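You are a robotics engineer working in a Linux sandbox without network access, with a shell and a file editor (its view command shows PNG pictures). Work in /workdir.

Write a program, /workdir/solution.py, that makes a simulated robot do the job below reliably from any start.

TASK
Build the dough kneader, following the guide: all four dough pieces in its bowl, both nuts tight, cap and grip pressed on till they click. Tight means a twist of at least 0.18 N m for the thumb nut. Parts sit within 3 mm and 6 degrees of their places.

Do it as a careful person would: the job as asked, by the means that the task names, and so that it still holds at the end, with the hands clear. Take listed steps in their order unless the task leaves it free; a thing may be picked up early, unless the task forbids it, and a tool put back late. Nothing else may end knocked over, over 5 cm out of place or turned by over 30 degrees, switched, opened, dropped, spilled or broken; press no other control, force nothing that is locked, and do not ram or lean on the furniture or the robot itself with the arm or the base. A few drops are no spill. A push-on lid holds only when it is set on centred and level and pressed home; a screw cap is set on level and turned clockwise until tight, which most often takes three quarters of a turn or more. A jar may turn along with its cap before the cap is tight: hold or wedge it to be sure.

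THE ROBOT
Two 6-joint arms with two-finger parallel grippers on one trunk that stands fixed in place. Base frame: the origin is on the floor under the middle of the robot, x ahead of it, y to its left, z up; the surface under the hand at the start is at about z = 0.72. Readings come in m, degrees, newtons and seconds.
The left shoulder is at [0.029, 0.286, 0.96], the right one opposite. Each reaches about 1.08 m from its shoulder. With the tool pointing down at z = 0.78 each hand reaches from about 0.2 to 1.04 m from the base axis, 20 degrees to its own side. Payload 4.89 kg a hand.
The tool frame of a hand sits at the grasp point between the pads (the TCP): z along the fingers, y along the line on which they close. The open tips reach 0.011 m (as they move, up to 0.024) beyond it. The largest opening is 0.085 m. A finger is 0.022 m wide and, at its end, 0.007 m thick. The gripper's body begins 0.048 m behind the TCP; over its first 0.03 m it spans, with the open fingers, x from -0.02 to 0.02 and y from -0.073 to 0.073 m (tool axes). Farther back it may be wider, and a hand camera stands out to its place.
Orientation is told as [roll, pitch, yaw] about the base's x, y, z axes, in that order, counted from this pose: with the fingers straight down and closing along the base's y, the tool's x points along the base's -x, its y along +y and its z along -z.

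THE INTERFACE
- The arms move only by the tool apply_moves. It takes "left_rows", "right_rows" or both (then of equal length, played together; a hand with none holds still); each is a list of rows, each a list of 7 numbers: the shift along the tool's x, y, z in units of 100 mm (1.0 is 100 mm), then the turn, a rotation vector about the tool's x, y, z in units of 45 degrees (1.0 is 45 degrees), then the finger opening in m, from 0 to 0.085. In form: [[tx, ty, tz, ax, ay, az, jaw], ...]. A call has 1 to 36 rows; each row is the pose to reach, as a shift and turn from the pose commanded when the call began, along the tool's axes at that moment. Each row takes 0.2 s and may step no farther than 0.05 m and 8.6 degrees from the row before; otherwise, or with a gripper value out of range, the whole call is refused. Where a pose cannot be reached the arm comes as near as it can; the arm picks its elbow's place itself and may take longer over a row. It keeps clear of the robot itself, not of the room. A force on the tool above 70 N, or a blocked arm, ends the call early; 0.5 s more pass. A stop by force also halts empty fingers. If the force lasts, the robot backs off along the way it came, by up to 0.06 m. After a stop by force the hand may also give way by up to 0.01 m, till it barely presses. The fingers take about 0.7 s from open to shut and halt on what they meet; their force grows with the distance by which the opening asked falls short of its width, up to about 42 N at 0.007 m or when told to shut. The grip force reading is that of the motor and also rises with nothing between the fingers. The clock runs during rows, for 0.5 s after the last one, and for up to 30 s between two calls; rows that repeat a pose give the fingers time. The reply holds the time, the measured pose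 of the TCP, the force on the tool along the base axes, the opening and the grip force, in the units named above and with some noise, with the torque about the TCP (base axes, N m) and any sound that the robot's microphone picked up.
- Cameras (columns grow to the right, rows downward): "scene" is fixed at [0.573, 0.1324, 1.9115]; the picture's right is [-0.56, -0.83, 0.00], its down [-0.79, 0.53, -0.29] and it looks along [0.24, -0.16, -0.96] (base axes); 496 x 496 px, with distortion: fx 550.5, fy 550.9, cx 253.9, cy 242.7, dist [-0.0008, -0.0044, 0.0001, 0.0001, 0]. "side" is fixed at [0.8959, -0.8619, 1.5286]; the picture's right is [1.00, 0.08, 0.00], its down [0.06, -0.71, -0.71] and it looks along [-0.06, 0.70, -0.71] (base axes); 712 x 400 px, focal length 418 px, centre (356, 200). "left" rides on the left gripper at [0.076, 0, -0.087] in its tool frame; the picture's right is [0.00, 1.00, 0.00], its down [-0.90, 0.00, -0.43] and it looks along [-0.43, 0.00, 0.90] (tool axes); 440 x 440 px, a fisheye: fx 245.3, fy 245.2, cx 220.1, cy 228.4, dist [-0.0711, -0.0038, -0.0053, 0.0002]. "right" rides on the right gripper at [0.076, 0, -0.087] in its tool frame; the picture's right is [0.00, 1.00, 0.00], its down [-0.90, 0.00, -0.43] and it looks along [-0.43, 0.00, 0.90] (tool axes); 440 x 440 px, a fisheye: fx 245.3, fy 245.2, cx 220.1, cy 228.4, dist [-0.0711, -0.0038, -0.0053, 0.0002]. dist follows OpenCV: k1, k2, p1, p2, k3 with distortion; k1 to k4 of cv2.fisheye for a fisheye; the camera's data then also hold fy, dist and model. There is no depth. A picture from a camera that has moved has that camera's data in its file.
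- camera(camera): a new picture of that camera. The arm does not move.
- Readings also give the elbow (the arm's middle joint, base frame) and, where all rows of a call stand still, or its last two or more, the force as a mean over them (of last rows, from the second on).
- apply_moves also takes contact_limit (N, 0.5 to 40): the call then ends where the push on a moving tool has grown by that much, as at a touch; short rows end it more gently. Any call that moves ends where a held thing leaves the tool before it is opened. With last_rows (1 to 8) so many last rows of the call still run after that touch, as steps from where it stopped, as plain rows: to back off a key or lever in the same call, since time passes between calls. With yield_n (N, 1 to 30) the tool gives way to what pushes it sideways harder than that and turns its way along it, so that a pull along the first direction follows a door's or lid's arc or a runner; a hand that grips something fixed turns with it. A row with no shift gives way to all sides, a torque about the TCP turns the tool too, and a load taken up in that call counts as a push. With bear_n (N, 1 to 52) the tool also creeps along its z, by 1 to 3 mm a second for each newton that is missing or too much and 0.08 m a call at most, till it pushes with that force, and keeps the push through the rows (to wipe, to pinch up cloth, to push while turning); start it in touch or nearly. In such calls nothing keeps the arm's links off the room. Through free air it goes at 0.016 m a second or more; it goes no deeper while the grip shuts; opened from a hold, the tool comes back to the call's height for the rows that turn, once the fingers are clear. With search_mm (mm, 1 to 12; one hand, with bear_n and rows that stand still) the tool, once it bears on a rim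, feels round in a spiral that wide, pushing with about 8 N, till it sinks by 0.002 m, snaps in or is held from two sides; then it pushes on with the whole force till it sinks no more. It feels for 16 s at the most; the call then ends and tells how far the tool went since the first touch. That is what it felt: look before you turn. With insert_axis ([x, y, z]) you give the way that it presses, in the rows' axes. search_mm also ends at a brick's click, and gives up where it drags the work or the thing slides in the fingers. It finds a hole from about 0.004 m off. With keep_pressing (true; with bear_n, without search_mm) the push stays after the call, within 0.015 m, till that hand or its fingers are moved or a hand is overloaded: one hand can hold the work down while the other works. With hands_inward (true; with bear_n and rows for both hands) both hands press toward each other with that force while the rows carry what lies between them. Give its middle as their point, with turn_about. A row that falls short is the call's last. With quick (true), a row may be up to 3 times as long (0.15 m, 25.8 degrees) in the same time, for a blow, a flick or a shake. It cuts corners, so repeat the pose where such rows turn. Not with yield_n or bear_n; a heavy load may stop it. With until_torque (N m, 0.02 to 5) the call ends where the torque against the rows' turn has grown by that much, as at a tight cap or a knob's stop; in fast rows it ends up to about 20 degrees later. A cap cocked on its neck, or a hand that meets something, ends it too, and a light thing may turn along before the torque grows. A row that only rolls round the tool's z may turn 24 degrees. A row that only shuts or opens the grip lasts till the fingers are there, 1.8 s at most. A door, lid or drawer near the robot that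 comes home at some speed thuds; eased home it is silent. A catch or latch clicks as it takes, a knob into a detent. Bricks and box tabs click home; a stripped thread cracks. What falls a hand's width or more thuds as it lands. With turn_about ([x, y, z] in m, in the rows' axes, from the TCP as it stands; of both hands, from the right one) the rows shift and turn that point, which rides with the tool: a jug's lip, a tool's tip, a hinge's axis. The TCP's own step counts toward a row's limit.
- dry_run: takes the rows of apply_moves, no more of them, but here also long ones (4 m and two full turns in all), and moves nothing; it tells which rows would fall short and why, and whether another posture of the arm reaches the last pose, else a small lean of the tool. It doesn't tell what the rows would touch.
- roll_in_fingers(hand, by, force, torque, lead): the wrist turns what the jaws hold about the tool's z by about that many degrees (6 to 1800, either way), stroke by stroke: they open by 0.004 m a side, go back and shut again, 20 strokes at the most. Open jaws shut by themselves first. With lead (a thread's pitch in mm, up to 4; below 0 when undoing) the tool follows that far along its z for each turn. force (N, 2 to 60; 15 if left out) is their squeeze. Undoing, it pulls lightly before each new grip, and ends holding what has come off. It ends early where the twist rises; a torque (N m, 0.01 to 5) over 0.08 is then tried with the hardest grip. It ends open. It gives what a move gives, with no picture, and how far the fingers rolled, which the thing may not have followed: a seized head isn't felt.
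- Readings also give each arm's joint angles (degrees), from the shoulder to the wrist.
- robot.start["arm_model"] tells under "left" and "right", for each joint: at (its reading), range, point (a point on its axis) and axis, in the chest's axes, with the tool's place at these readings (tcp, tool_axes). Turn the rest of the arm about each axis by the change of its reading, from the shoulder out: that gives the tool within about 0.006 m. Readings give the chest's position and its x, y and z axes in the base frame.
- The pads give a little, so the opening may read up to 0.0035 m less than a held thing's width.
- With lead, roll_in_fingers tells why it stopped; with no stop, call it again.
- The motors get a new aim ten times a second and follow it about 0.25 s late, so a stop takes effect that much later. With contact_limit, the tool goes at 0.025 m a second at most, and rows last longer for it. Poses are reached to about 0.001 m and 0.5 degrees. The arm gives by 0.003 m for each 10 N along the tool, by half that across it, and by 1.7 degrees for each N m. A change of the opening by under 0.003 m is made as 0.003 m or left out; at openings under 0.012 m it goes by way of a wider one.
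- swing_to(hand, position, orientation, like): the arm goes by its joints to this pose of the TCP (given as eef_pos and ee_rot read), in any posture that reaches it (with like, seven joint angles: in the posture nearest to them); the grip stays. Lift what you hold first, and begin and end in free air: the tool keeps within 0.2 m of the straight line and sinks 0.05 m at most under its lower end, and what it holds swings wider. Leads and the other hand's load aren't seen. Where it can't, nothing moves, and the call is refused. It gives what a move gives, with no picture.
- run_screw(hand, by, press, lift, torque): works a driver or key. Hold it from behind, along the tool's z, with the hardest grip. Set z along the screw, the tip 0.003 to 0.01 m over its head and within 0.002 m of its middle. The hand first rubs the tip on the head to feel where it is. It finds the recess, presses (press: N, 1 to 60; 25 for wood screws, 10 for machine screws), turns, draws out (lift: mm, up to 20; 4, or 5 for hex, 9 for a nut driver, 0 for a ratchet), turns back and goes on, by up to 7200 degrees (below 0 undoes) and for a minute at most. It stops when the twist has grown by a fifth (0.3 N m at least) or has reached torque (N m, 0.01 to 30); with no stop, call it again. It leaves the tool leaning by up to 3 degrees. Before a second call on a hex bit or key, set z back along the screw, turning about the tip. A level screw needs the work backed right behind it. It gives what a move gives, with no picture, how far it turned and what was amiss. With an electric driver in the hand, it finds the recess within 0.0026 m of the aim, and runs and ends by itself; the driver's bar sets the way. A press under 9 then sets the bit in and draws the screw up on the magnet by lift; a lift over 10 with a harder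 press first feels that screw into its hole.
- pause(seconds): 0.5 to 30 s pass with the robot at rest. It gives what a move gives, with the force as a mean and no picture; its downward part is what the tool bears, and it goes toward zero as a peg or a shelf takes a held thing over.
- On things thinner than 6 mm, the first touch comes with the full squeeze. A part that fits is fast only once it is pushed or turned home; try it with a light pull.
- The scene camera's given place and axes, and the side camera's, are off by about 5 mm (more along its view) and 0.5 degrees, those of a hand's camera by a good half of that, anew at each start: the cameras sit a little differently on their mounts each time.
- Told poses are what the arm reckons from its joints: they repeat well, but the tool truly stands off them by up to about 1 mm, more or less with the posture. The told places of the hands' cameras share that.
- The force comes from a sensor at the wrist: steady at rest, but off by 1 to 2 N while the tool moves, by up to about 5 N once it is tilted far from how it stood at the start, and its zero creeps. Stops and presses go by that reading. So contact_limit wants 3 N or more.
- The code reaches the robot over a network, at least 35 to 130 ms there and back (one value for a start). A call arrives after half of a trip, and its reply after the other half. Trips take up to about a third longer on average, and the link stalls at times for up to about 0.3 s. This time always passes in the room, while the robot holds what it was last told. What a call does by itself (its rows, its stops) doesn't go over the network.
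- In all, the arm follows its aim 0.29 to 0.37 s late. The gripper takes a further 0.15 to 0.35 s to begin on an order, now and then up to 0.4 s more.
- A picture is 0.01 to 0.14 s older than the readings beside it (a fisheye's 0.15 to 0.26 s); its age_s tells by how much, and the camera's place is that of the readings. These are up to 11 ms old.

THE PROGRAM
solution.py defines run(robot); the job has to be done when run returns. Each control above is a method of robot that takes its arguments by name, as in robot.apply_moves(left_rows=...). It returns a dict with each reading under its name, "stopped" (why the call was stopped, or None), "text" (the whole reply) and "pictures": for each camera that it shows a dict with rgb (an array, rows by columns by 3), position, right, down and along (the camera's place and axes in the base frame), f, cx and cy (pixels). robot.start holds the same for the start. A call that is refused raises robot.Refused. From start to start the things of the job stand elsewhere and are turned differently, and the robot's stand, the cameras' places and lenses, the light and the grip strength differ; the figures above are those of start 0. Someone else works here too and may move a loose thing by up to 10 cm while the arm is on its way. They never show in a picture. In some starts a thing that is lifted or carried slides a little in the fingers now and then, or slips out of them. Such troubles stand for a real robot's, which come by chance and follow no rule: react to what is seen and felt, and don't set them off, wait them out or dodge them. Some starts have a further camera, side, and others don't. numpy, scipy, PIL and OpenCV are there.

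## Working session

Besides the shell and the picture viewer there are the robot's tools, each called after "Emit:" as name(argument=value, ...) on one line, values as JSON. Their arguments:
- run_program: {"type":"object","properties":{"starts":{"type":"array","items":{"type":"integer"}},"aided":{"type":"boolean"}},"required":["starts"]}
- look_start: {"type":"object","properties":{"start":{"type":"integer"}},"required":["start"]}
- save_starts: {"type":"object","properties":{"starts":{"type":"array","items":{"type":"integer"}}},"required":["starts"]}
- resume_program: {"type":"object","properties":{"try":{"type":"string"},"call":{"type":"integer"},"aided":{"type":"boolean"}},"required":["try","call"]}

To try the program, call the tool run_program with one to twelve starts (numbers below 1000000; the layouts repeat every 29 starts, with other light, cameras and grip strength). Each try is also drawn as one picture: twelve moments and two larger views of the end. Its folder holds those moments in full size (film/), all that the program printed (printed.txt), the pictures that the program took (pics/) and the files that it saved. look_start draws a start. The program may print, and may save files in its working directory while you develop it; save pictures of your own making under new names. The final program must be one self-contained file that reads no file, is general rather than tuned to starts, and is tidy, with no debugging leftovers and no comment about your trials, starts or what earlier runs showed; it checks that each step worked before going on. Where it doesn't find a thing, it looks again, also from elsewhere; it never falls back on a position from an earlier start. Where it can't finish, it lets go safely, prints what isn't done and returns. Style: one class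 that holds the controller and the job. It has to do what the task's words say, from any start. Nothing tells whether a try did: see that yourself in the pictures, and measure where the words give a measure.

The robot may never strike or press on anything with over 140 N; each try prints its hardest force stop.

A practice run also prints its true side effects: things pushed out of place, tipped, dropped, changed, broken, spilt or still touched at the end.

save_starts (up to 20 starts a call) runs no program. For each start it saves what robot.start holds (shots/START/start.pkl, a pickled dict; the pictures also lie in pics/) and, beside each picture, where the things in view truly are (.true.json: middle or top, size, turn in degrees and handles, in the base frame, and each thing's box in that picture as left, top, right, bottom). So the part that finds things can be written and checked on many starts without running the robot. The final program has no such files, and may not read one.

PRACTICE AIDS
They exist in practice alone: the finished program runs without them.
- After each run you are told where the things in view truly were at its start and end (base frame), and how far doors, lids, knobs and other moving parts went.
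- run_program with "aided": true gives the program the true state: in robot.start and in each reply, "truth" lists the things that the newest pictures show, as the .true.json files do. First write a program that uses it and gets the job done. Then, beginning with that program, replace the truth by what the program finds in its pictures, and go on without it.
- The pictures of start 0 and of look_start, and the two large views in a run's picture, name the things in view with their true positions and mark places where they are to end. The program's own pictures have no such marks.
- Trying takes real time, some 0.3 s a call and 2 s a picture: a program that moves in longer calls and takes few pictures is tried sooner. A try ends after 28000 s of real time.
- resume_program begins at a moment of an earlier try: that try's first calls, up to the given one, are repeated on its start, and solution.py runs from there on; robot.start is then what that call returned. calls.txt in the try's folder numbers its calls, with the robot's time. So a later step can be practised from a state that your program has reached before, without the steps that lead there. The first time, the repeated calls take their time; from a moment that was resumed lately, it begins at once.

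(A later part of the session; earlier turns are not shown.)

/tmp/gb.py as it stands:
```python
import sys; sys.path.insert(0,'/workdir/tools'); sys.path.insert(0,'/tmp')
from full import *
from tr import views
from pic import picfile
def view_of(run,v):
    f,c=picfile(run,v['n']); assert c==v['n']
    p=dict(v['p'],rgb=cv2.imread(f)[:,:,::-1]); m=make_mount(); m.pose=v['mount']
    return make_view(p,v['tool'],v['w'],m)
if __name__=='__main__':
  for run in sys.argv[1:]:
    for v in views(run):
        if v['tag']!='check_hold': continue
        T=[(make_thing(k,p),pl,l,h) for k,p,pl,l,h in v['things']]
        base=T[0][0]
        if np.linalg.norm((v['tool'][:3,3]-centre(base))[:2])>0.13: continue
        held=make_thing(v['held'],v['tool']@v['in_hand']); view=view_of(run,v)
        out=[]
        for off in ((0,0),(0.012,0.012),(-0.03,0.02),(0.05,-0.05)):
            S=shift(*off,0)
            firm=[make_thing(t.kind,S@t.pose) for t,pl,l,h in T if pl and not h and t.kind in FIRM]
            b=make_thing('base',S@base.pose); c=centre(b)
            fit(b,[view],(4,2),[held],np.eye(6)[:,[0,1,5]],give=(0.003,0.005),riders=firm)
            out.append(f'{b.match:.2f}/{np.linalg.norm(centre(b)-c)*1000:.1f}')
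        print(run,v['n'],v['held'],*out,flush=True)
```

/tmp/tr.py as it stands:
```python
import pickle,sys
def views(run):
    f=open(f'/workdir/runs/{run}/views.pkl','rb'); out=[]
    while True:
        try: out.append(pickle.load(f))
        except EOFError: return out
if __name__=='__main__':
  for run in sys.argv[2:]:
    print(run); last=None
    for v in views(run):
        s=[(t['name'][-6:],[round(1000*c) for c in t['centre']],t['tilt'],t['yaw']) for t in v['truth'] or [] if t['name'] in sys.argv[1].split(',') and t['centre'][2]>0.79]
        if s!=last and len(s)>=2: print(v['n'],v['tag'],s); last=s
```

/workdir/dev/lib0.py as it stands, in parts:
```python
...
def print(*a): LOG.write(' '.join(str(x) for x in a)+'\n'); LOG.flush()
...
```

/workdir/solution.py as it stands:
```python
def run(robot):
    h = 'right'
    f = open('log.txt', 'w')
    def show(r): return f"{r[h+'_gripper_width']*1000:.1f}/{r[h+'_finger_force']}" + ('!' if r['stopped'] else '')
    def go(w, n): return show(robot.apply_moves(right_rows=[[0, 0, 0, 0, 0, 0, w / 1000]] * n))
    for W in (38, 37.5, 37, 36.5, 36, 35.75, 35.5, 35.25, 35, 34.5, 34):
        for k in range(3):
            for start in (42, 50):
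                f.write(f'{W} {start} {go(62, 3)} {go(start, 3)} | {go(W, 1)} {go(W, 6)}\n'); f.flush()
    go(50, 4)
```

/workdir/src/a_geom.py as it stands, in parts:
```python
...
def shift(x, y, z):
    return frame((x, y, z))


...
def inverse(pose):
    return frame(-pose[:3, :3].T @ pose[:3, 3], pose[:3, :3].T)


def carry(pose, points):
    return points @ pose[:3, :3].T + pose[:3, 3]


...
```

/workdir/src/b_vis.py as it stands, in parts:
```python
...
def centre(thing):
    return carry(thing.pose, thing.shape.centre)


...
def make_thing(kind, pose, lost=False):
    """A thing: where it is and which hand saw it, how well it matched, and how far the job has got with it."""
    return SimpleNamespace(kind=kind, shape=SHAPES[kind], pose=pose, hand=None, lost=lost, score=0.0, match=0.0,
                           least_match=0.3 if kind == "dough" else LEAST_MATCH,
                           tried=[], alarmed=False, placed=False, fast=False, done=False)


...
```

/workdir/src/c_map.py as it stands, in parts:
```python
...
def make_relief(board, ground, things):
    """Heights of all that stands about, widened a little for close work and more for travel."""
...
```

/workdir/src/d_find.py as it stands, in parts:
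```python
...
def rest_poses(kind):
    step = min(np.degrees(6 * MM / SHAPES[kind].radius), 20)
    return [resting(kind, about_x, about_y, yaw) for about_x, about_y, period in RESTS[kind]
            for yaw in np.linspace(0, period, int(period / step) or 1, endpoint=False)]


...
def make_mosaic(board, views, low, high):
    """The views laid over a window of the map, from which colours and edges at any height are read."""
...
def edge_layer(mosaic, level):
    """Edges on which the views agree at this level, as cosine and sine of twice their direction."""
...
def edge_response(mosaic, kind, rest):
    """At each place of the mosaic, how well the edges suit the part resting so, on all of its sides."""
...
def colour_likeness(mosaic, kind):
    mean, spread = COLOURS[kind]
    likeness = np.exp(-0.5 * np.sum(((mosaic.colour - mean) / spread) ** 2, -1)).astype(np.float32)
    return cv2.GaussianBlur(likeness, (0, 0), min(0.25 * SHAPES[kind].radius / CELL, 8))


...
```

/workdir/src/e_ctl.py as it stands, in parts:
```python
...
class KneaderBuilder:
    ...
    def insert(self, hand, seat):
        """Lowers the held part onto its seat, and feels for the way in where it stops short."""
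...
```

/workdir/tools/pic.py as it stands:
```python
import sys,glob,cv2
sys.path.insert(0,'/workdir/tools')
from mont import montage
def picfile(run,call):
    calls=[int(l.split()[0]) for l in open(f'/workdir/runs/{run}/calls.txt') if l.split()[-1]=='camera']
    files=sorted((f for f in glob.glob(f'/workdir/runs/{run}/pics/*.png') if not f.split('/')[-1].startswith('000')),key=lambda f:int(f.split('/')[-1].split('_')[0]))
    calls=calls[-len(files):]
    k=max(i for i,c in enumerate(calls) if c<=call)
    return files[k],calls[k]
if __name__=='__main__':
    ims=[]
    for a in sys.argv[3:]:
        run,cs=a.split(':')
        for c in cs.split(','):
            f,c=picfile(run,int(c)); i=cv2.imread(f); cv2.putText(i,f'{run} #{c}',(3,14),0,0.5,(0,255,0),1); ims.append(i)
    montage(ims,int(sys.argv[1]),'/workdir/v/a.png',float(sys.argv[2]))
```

View /workdir/v/a.png

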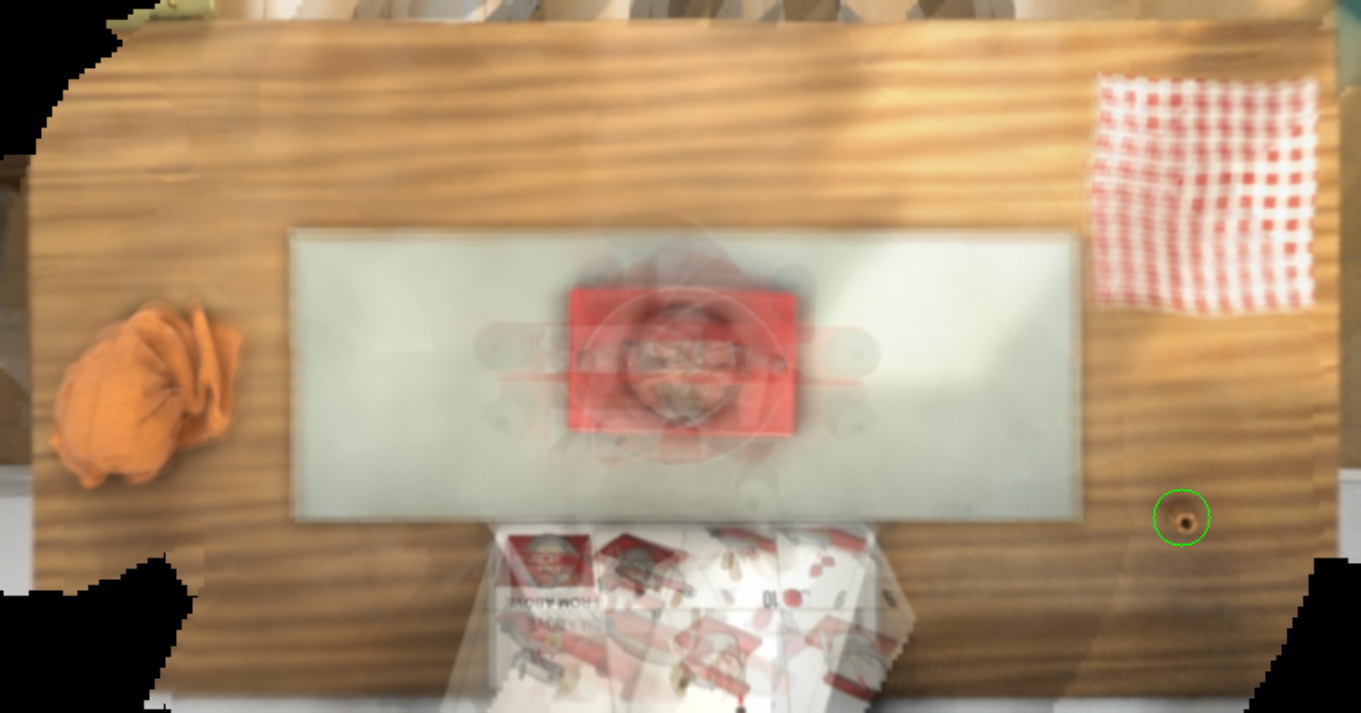

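```bash
cd /workdir && cat > /tmp/o3.py <<'E'
import sys; sys.path.insert(0,'/tmp')
from gb import *
run='021_start70'
V=views(run)
board=make_thing('board',V[25]['board'])
def mk(S):
    out=[]
    for v in S:
        v=dict(v); v['mount']=[u for u in V if u['hand']==v['hand']][-1]['mount']; out.append(view_of(run,v))
    return out
first=mk(V[:20])
area=(-0.38,-0.68),(0.3,0.68)
bg=make_mosaic(board,first,*area)
t=make_thing('grip',shift(0.927,0.401,0.72)); loc=carry(inverse(board.pose),centre(t))
known=[make_thing(k,p) for k,p,pl,l,h in V[-1]['things'][:-1]]
ims=[]
for lo,hi in ((595,604),(623,672),(696,745)):
    S=[v for v in V if lo<v['n']<=hi]
    for share in (0,0.7,1.0):
        mos=make_mosaic(board,mk(S),*area)
        for level in range(0,12): mos.layers[level]=edge_layer(mos,level)-share*edge_layer(bg,level)
        taken = make_relief(board, BARE_GROUND - FLOOR, known).near[mos.window] > 0.008
        like=colour_likeness(mos,'grip')
        R=np.array([edge_response(mos,'grip',r) for r in rest_poses('grip')]).max(0)
        rating=R*(0.25+like)*~taken
        if lo==696: ims.append(np.clip(rating*900,0,255).astype(np.uint8))
        near=np.linalg.norm(mos.floor[...,:2]-loc[:2],axis=-1)<0.008
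        out=[]; true=rating[near].max()
        for k in range(60):
            p=np.unravel_index(rating.argmax(),rating.shape)
            if rating[p]<=true: break
            out.append(round(float(rating[p]),2)); rating[np.linalg.norm(mos.floor-mos.floor[p],axis=-1)<0.022]=0
        print(lo,len(S),share,'true',R[near].max().round(2),true.round(3),'rank',len(out),out[:5],flush=True)
cv2.imwrite('/workdir/v/a.png',np.vstack(ims))
E
OMP_NUM_THREADS=1 python /tmp/o3.py
```

```text
595 4 0 true 0.36 0.128 rank 10 [0.2, 0.17, 0.16, 0.16, 0.15]
595 4 0.7 true 0.38 0.134 rank 16 [0.21, 0.19, 0.18, 0.18, 0.17]
595 4 1.0 true 0.37 0.132 rank 14 [0.21, 0.2, 0.2, 0.19, 0.17]
623 20 0 true 0.3 0.096 rank 14 [0.18, 0.15, 0.14, 0.14, 0.12]
623 20 0.7 true 0.29 0.088 rank 30 [0.17, 0.12, 0.12, 0.11, 0.11]
623 20 1.0 true 0.29 0.088 rank 41 [0.22, 0.15, 0.15, 0.15, 0.14]
696 20 0 true 0.41 0.169 rank 1 [0.18]
696 20 0.7 true 0.44 0.178 rank 0 []
696 20 1.0 true 0.45 0.18 rank 1 [0.18]
```

View /workdir/v/a.png

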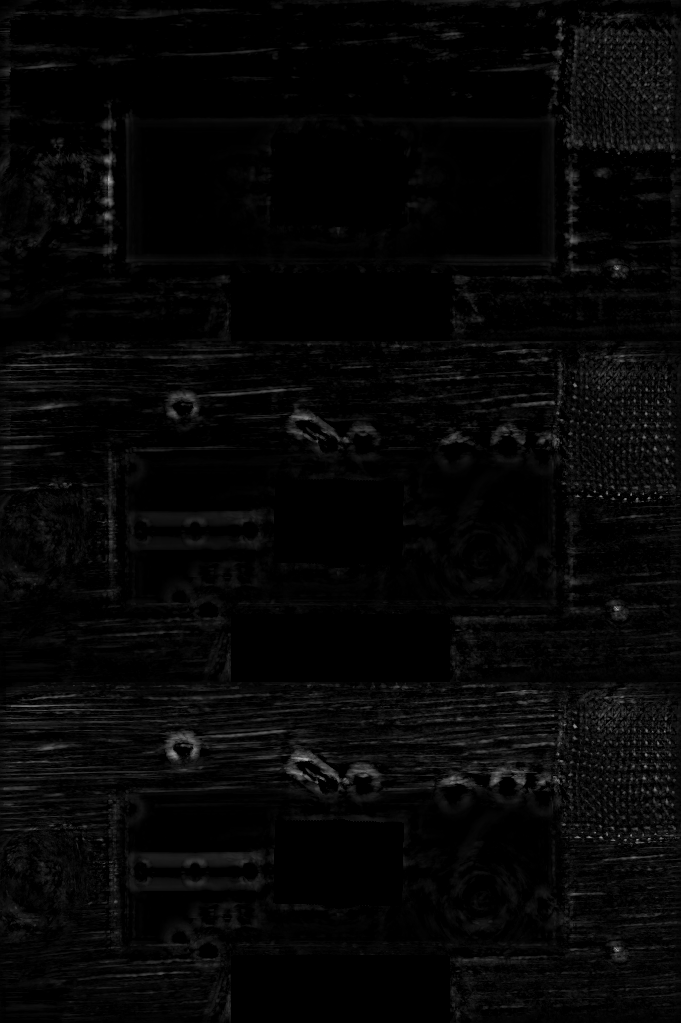

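```bash
cd /workdir; ls; wc -l src/*.py dev/*.py; cat tools/build.sh
```

```text
dev
pics
runs
shots
solution.py
src
start0
tools
v
   291 src/a_geom.py
   228 src/b_vis.py
    94 src/c_map.py
   166 src/d_find.py
   241 src/d_plan.py
   830 src/e_ctl.py
    87 dev/dims.py
     6 dev/dimv.py
    41 dev/e1.py
    42 dev/e2.py
    45 dev/e3.py
    53 dev/e4.py
    28 dev/e5.py
     6 dev/e6.py
    14 dev/g1.py
    12 dev/g2.py
   108 dev/lib0.py
    66 dev/vis0.py
   151 dev/z_dev.py
    27 dev/z_survey.py
  2536 total
#!/bin/bash
cd /workdir
if [ "$1" = final ]; then cat src/*.py > solution.py; else cat src/*.py dev/z_dev.py > solution.py; fi
python -m py_compile solution.py && rm -rf __pycache__ && wc -l solution.py
```

```bash
cd /workdir; sed -n 1,420p src/e_ctl.py
```

```text
# ---------------------------------------------------------------- the controller and the job

WIDE_OPEN = 0.085
GUIDE_ORDER = ("bowl", "paddle", "dough", "bar", "nut", "bush", "crank", "cap", "grip")
SEARCH_ORDER = ("base", "bowl", "bar", "paddle", *["dough"] * 4, "crank", "nut", "nut", "bush", "cap", "grip")
WORK_AREA = (-0.36, -0.58), (0.27, 0.58)
NUT_TORQUE, THREAD_PITCH = 0.26, 1.25
NUT_OPENING = PINCHES["nut"][0].width + FINGER_PLAY
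MOST_FALL = 5 * MM
MOST_SLIDE = 5 * MM
LYING = {"nut": 90, "bush": 90, "cap": 90, "grip": 86}


def seating(parent, height, entry, slack, slant):
    return SimpleNamespace(parent=parent, height=height * MM, entry=entry * MM, slack=slack * MM, slant=slant)


# The part that centres each part; in mm, its seat's height over the base's foot, from how much higher it is
# led in and how much higher it may rest before it is made fast; and how far off its axis the tool may point.
SEATINGS = {
    "bowl": seating("base", 20, 8, 3, 30), "paddle": seating("bowl", 24, 16, 3, 30),
    "bar": seating("base", 114, 46, 3, 15), "nut": seating("base", 126, 12, 9.5, 0),
    "bush": seating("bar", 115, 45, 3, 15), "crank": seating("bush", 136.6, 24, 3, 15),
    "cap": seating("bush", 152.5, 8, 4, 15), "grip": seating("crank", 151, 21, 7, 15),
}
FASTENED = ("nut", "cap", "grip")
FIRM = ("bowl", "paddle", "bar", "bush", "crank")


class Setback(Exception):
    """A step went wrong in a way that calls for a new look and another try."""


class KneaderBuilder:
    def __init__(self, robot):
        self.robot = robot
        self.readings = dict(robot.start)
        self.opening = {hand: WIDE_OPEN for hand in HANDS}
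        self.mounts = {hand: make_mount() for hand in HANDS}
        self.parked = set()
        self.active = HANDS[0]
        self.board = None
        self.ground = WARY_GROUND
        self.things = [make_thing(kind, np.eye(4), lost=True) for kind in SEARCH_ORDER]
        self.held = None
        self.in_hand = np.eye(4)
        self.pinch_width = 0.0
        self.clicked = False

    # ------------------------------------------------------------ readings and plain moves

    def call(self, control, **arguments):
        try:
            reply = getattr(self.robot, control)(**arguments)
        except self.robot.Refused as refusal:
            raise Setback(f"{control} was refused: {refusal}") from refusal
        self.readings.update(reply)
        sounds = " ".join(line for line in reply["text"].splitlines() if line.startswith("heard"))
        self.clicked |= "snap" in sounds or "click" in sounds
        if "pop" in sounds:
            self.part("cap").fast = self.part("cap").done = False
        return reply

    def tool(self, hand):
        axes = Rotation.from_euler("xyz", self.readings[hand + "_ee_rot"], degrees=True).as_matrix()
        return frame(self.readings[hand + "_eef_pos"], axes) @ TOOL_DOWN

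    def joints(self, hand):
        return np.delete(self.readings[hand + "_joint angles"], 2)

    def width(self, hand):
        return self.readings[hand + "_gripper_width"]

    def finger_force(self, hand):
        return self.readings[hand + "_finger_force"]

    def follow(self, hand, poses, **options):
        """Takes the tool through these poses. Returns why it was stopped, if it was."""
        for first in range(0, len(poses), 36):
            steps = inverse(self.tool(hand)) @ np.array(poses[first:first + 36])
            rows = [[*(step[:3, 3] / 0.1), *(rotation_vector(step) / 45), self.opening[hand]] for step in steps]
            stopped = self.call("apply_moves", **{hand + "_rows": np.round(rows, 5).tolist()}, **options)["stopped"]
            if self.held and not self.holding(hand):
                self.held.pose, self.held.lost, self.held = self.tool(hand) @ self.in_hand, True, None
                raise Setback("the part slipped out of the fingers")
            if stopped:
                return stopped
        return None

    def line(self, hand, goal, step=0.02, **options):
        start = self.tool(hand)
        way, swing = goal[:3, 3] - start[:3, 3], rotation_vector(inverse(start) @ goal)
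        count = int(max(np.linalg.norm(way) / step, np.linalg.norm(swing) / 5)) + 1
        poses = [frame(k / count * way) @ start @ turn(swing, k / count) for k in range(1, count + 1)]
        return self.follow(hand, poses + [goal], **options)

    def ease(self, hand, goal, step=5 * MM, limit=5):
        """A slow move that is to meet nothing."""
        if self.line(hand, goal, step, contact_limit=limit):
            raise Setback("something is in the hand's way")

    def stand(self, hand, rows, **options):
        return self.follow(hand, [self.tool(hand)] * rows, **options)

    def set_fingers(self, hand, opening):
        self.opening[hand] = float(opening)
        self.stand(hand, 4)

    def holding(self, hand):
        if self.held.kind == "dough":
            return self.finger_force(hand) > 0.55
        return abs(self.width(hand) - self.pinch_width) < 3.2 * MM

    def picture(self, hand):
        picture = self.call("camera", camera=hand)["pictures"][hand]
        return make_view(picture, self.tool(hand), self.width(hand), self.mounts[hand])

    # ------------------------------------------------------------ travel

    def parts(self, kind):
        return [thing for thing in self.things if thing.kind == kind]

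    def part(self, kind):
        return self.parts(kind)[0]

    def others(self, *left_out):
        """The things whose places are known."""
        left_out = (self.held, *left_out, *(self.assembly() if self.part("base").lost else ()))
        return [thing for thing in self.things if not thing.lost and not any(thing is other for other in left_out)]

    def assembly(self):
        """The parts that have been put on the base."""
        return [thing for thing in self.things if thing.placed]

    def relief(self, *left_out):
        """What stands about. As long as a tall part's place is not known, it may stand anywhere."""
        found = {thing.kind for thing in self.things if not thing.lost}
        ground = self.ground if {"base", "bowl", "paddle"} <= found else np.maximum(self.ground, 0.15)
        return make_relief(self.board, ground, self.others(*left_out))

    def bulk(self, hand):
        """Points of the gripper and of what it holds, in the tool's frame."""
        if self.held:
            return np.concatenate([hand_points(self.width(hand)), carry(self.in_hand, self.held.shape.cloud[::3])])
        return hand_points(self.width(hand), self.opening[hand])

    def cross(self, hand, goal):
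        poses = route(hand, self.joints(hand), arm_joints(hand, goal), self.bulk(hand), self.relief())
        if poses is None:
            raise Setback("there is no free way for the arm")
        self.go_along(hand, poses)

    def go_along(self, hand, poses):
        for first in range(0, len(poses), 20):
            stopped = self.follow(hand, poses[first:first + 20] + poses[-1:] * 2 * (first + 20 >= len(poses)))
            if stopped:
                raise Setback(stopped)

    def park(self, hand):
        if hand not in self.parked:
            self.opening[hand] = WIDE_OPEN
            self.cross(hand, shift(0.45, -0.52 * arm_side(hand)[0], 1.05) @ TOOL_DOWN)
            self.parked.add(hand)

    def travel(self, hand, goal):
        """Takes the tool over whatever stands in the way to the goal, or to the nearest free air above it."""
        self.park(OTHER[hand])
        self.parked.discard(hand)
        self.active = hand
        self.cross(hand, goal)

    # ------------------------------------------------------------ looking

    def close_views(self, hand, thing, count=3, slants=(15, 30, 45)):
        """Pictures of a thing from near by, and from as different sides as the arm can reach."""
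        self.opening[hand] = WIDE_OPEN
        target, relief, rest = centre(thing), self.relief(), self.relief(thing)
        choices = []
        for farther in (0, 0.04, 0.08, 0.14):
            distance = 0.15 + 1.1 * thing.shape.radius + farther
            for choice in viewpoints(hand, target, distance, self.bulk(hand), relief, slants):
                ray = target - np.arange(thing.shape.radius, distance, 0.004)[:, None] * choice.sight
                choice.flaw = 200 * farther + 100 * (headroom(rest, rest.near, ray) < 0)
                choice.flaw += 0.04 * np.abs(choice.joints - self.joints(hand)).max()
                choices.append(choice)
            if sum(choice.flaw < 100 for choice in choices) > 40:
                break
        if not choices:
            raise Setback("there is no place to look from")
        chosen = [min(choices, key=lambda choice: choice.flaw + abs(angle_between(choice.sight, -Z) - 40) / 3)]
        while len(chosen) < count:
            chosen.append(max(choices, key=lambda choice: min(
                55, *(angle_between(choice.sight, other.sight) for other in chosen)) - choice.flaw))
        chosen.sort(key=lambda choice: choice.joints[5])
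        if abs(chosen[-1].joints[5] - self.joints(hand)[5]) < abs(chosen[0].joints[5] - self.joints(hand)[5]):
            chosen.reverse()
        views = []
        for choice in chosen:
            self.travel(hand, choice.tool)
            views.append(self.picture(hand))
        return views

    def high_views(self, stops):
        """Pictures from above of places on the board's map, given as (x, y, the side to look from)."""
        views, relief = [], self.relief()
        for hand in (OTHER[self.active], self.active):
            for x, y, side in stops:
                target, azimuth = carry(self.board.pose, np.array([x, y, 0])), heading(self.board.pose[:3, 0]) + side
                if nearer_hand(target) == hand:
                    self.opening[hand] = WIDE_OPEN
                    choices = viewpoints(hand, target, 0.31, self.bulk(hand), relief, (15, 25, 35, 45))
                    if choices:
                        best = max(choices, key=lambda c: np.cos(np.radians(c.azimuth - azimuth)) - 1.5 * c.sight[2])
                        self.travel(hand, best.tool)
                        views.append(self.picture(hand))
        return views

    def survey(self, twist=0):
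        """Pictures of the whole work area, each place from two sides."""
        stops = []
        for column, y in enumerate(np.linspace(0.42, -0.42, 5)):
            way = 1 if column % 2 else -1
            stops += [(x, y, side * way + twist) for x, side in ((0.08, 45), (0.08, -45), (-0.18, -90), (-0.18, 120))[::way]]
        return self.high_views(stops)

    def find_parts(self):
        """Finds the board, calibrates the hands' cameras on it, and finds the parts."""
        self.board = find_board([
            make_view(picture, self.tool(name), self.width(name)) if name in HANDS else make_view(picture)
            for name, picture in self.readings["pictures"].items()])
        views, level = self.survey(), np.eye(6)[:, [0, 1, 5]]
        fit(self.board, views, (12, 8, 5), freedom=level)
        for mount in self.mounts.values():
            own = [view for view in views if view.mount is mount]
            if own:
                calibrate(make_thing("board", self.board.pose), own, (8, 5, 3, 2, 1.5, 1))
        fit(self.board, views, (3, 2, 1), freedom=level)
        self.take_stock(views)
        return True

    def take_stock(self, views):
        """Searches the pictures for all parts that lie loose."""
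        mosaic = make_mosaic(self.board, views, *WORK_AREA)
        for thing in self.things:
            thing.lost |= not (thing.placed or thing.done)
        for kind in dict.fromkeys(SEARCH_ORDER):
            missing = [thing for thing in self.parts(kind) if thing.lost]
            finds = search(mosaic, kind, self.others(), len(missing) + 3) if missing else []
            for thing, find in zip(missing, finds):
                self.note_pose(thing, find.pose)
                thing.match, thing.lost = find.match, find.match < 0.25

    def note_pose(self, thing, pose):
        """The base takes its parts along. It looks the same when turned half round."""
        if thing.kind == "base":
            pose = pose @ turn(Z, 180 * (pose[:3, 0] @ thing.pose[:3, 0] < 0))
            for part in self.assembly():
                part.pose = pose @ inverse(thing.pose) @ part.pose
        thing.pose = pose

    def follow_assembly(self, hand, views, doubtful=None):
        """Measures the base and its parts anew, as this hand sees them: first as one body, then one by one."""
        base = self.part("base")
        firm = [thing for thing in self.assembly() if thing.kind in FIRM and thing is not doubtful]
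        seen = fit(double(base), views, (5, 3, 2), self.others(base, *firm), give=(0.003, 0.005), riders=map(double, firm))
        if seen.match < LEAST_MATCH:
            base.lost = True
            raise Setback("the base is not where it was")
        self.note_pose(base, seen.pose)
        base.hand = hand
        for thing in (base, *firm):
            give = (0.001, 0.003 if thing is base else 0.03)
            seen = fit(double(thing), views, (2, 1.5, 1), self.others(thing), give=give)
            if seen.match > LEAST_MATCH:
                thing.pose = seen.pose

    def inspect(self, hand, thing):
        """Measures a thing from near by. Tells whether it is there."""
        if thing.placed and thing.kind == "dough":
            return self.count_dough(hand, thing)
        views = self.close_views(hand, thing)
        if thing.placed:
            self.follow_assembly(hand, views, thing)
        guesses, others = [thing.pose], self.others(thing)
        if thing.shape.radius < 0.03 and not thing.placed:
            guesses += [frame(centre(thing) - carry(rest, thing.shape.centre)) @ rest for rest in rest_poses(thing.kind)]
        seen = best_fit([make_thing(thing.kind, pose) for pose in guesses], views, others)
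        twins = [other for other in others if other.kind == thing.kind]
        if seen.match < thing.least_match or any(np.linalg.norm(centre(seen) - centre(twin)) < 0.012 for twin in twins):
            return False
        if seen.match > 0.45 and thing.kind != "dough" and not thing.placed:
            calibrate(seen, views, (1.5, 1), others)
        self.note_pose(thing, settled(seen, thing.placed))
        thing.match, thing.hand = seen.match, hand
        return True

    def count_dough(self, hand, newest):
        """Looks into the bowl, and tells whether this piece is there besides those put in before."""
        bowl = self.part("bowl")
        views = self.close_views(hand, bowl, slants=(5, 15))
        self.follow_assembly(hand, views)
        pieces = [piece for piece in self.parts("dough") if piece.done] + [newest]
        for heights in ((0.004,), (0.004, 0.015, 0.027)):
            guesses = [make_thing("dough", bowl.pose @ turn(Z, yaw) @ shift(0.039, 0, height))
                       for yaw in range(0, 360, 20) for height in heights]
            finds = [fit(guess, views, (7, 4, 3), self.others(*pieces), np.eye(6)[:, :3]) for guess in guesses]
            finds = distinct(sorted((find for find in finds if find.match > LEAST_MATCH), key=lambda find: -find.score), 0.028)
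            if len(finds) >= len(pieces):
                for piece, find in zip(pieces, finds):
                    piece.pose, piece.hand, piece.placed, piece.lost = find.pose, hand, True, False
                return True
        return False

    def locate(self, thing):
        """Measures a thing where it should be, else looks round that place and then everywhere, also for fainter outlines."""
        hand = thing.hand if thing.placed and thing.hand and thing.kind not in FASTENED else nearer_hand(centre(thing))
        if not thing.lost and self.inspect(hand, thing):
            return
        thing.lost, thing.placed, thing.fast = True, False, False
        x, y = np.clip(carry(inverse(self.board.pose), centre(thing))[:2], (-0.25, -0.47), (0.12, 0.47))
        around = [(x + 0.05 * np.cos(np.radians(a)), y + 0.05 * np.sin(np.radians(a)), a) for a in (-135, -45, 45, 135)]
        for twist in (None, 25, -50):
            if twist is None:
                mosaic = make_mosaic(self.board, self.high_views(around), (x - 0.17, y - 0.17), (x + 0.17, y + 0.17))
            else:
                mosaic = make_mosaic(self.board, self.survey(twist), *WORK_AREA)
            for find in search(mosaic, thing.kind, self.others(), 6)[:3]:
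                if find.rating > 0.7 * thing.least_match or thing.kind == "base":
                    self.note_pose(thing, find.pose)
                    thing.lost = False
                    if self.inspect(nearer_hand(centre(thing)), thing):
                        return
                    thing.lost = True
            if self.find_on_seat(thing):
                return
            thing.least_match = max(thing.least_match - 0.05, 0.25)
        raise LookupError(f"the {thing.kind} is not to be found")

    def find_on_seat(self, thing):
        """Tells whether a part whose turn has come has dropped into its place."""
        base = self.part("base")
        if base.lost or thing is not self.next_part():
            return False
        hand = nearer_hand(centre(base))
        if thing.kind == "dough":
            return self.count_dough(hand, thing)
        for seat in self.seats(thing)[::len(YAWS)]:
            thing.pose, thing.lost, thing.placed = seat @ shift(0, 0, SEATINGS[thing.kind].slack / 2), False, True
            if self.inspect(hand, thing):
                return True
            thing.lost, thing.placed = True, False
        return False

    def glance(self, view, thing, riders=(), covers=()):
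        """Makes sure by a single picture that the thing, with its riders, is still in its place.

        Such an alarm is not raised twice running, since the thing has then just been measured anew.
        """
        seen = fit(double(thing), [view], (4, 2), (*covers, *self.others(thing, *riders)), np.eye(6)[:, [0, 1, 5]],
                   riders=map(double, riders))
        moved = seen.match < 0.78 * thing.least_match or np.linalg.norm(centre(seen) - centre(thing)) > 4.5 * MM
        thing.alarmed = moved and not thing.alarmed
        if thing.alarmed:
            thing.hand = None
            raise Setback(f"the {thing.kind} seems to have moved")

    def check_hold(self, hand, at_base=False):
        """Sees whether the part has slid or swung between the pads, and whether the base has stayed where it was."""
        views, tool = [self.picture(hand)], self.tool(hand)
        if self.held.kind != "dough":
            sliding = np.kron(np.eye(2), tool[:3, :3])[:, [0, 2, 4]]
            down = unit(tool[:3, [0, 2]] @ -tool[2, [0, 2]])
            guesses = [make_thing(self.held.kind, frame(slide * MM * down) @ tool @ self.in_hand) for slide in (0, 0, 3, 6, 10)]
            still = fit(guesses[0], views, (2, 1), freedom=sliding, give=(0.0002, 0.003))
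            slid = max((fit(guess, views, (5, 3, 2, 1), freedom=sliding, give=(0.002, 0.1)) for guess in guesses[1:]),
                       key=lambda guess: guess.match)
            if slid.match > max(still.match + 0.06, LEAST_MATCH):
                self.in_hand = inverse(tool) @ slid.pose
        if at_base:
            firm = [thing for thing in self.assembly() if thing.kind in FIRM]
            self.glance(views[0], self.part("base"), firm, [make_thing(self.held.kind, tool @ self.in_hand)])

    # ------------------------------------------------------------ where the parts belong

    def seats(self, part):
        """The poses in which the part sits in its place."""
        base, rule = self.part("base").pose, SEATINGS[part.kind]
        parent = inverse(base) @ self.part(rule.parent).pose
        spots, yaws = [parent[:3, 3]], YAWS
        if part.kind == "nut":
            taken = [carry(inverse(base), centre(nut))[0] for nut in self.others(part) if nut.kind == "nut" and nut.placed]
            spots = [x * MM * X for x in (-POST_X, POST_X) if not any(x * other > 0 for other in taken)]
        elif part.kind == "grip":
            spots = [carry(parent, np.array([CRANK_PIN_X, 0, 30]) * MM)]
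        elif part.kind in ("paddle", "bar"):
            yaws = (0, 180)
        elif part.kind == "crank":
            blades = heading((inverse(base) @ self.part("paddle").pose)[:3, 0])
            yaws = (blades, blades + 180)
        return np.array([base @ shift(x, y, rule.height) @ turn(Z, yaw) for x, y, _ in spots for yaw in yaws])

    def misfit(self, part, pose):
        """By how much a pose of the part lies beside its seat and above it, and leans or is turned against it."""
        errors = [inverse(seat) @ pose for seat in self.seats(part)]
        error = min(errors, key=lambda e: np.linalg.norm(e[:3, 3]) + 1e-4 * np.linalg.norm(rotation_vector(e)))
        turned = abs(heading(error[:3, 0])) if part.kind in ("paddle", "bar") else 0
        return np.hypot(*error[:2, 3]), error[2, 3], max(lean(error), turned)

    def in_place(self, part):
        """Whether the part is seen on its seat. One that was felt or heard to take is allowed more for the seeing."""
        if part.kind == "dough":
            x, y, z = carry(inverse(self.part("bowl").pose), centre(part))
            return part.placed and np.hypot(x, y) < 0.065 and 0 < z < 0.07
        beside, above, askew = np.array(self.misfit(part, part.pose)) / (2 if part.fast else 1)
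        rule = SEATINGS[part.kind]
        return beside < 2.6 * MM and abs(above) < rule.slack and askew < (5 if part.kind in ("paddle", "bar") else 10)

    def plan_fitting(self, hand, part, relief):
```

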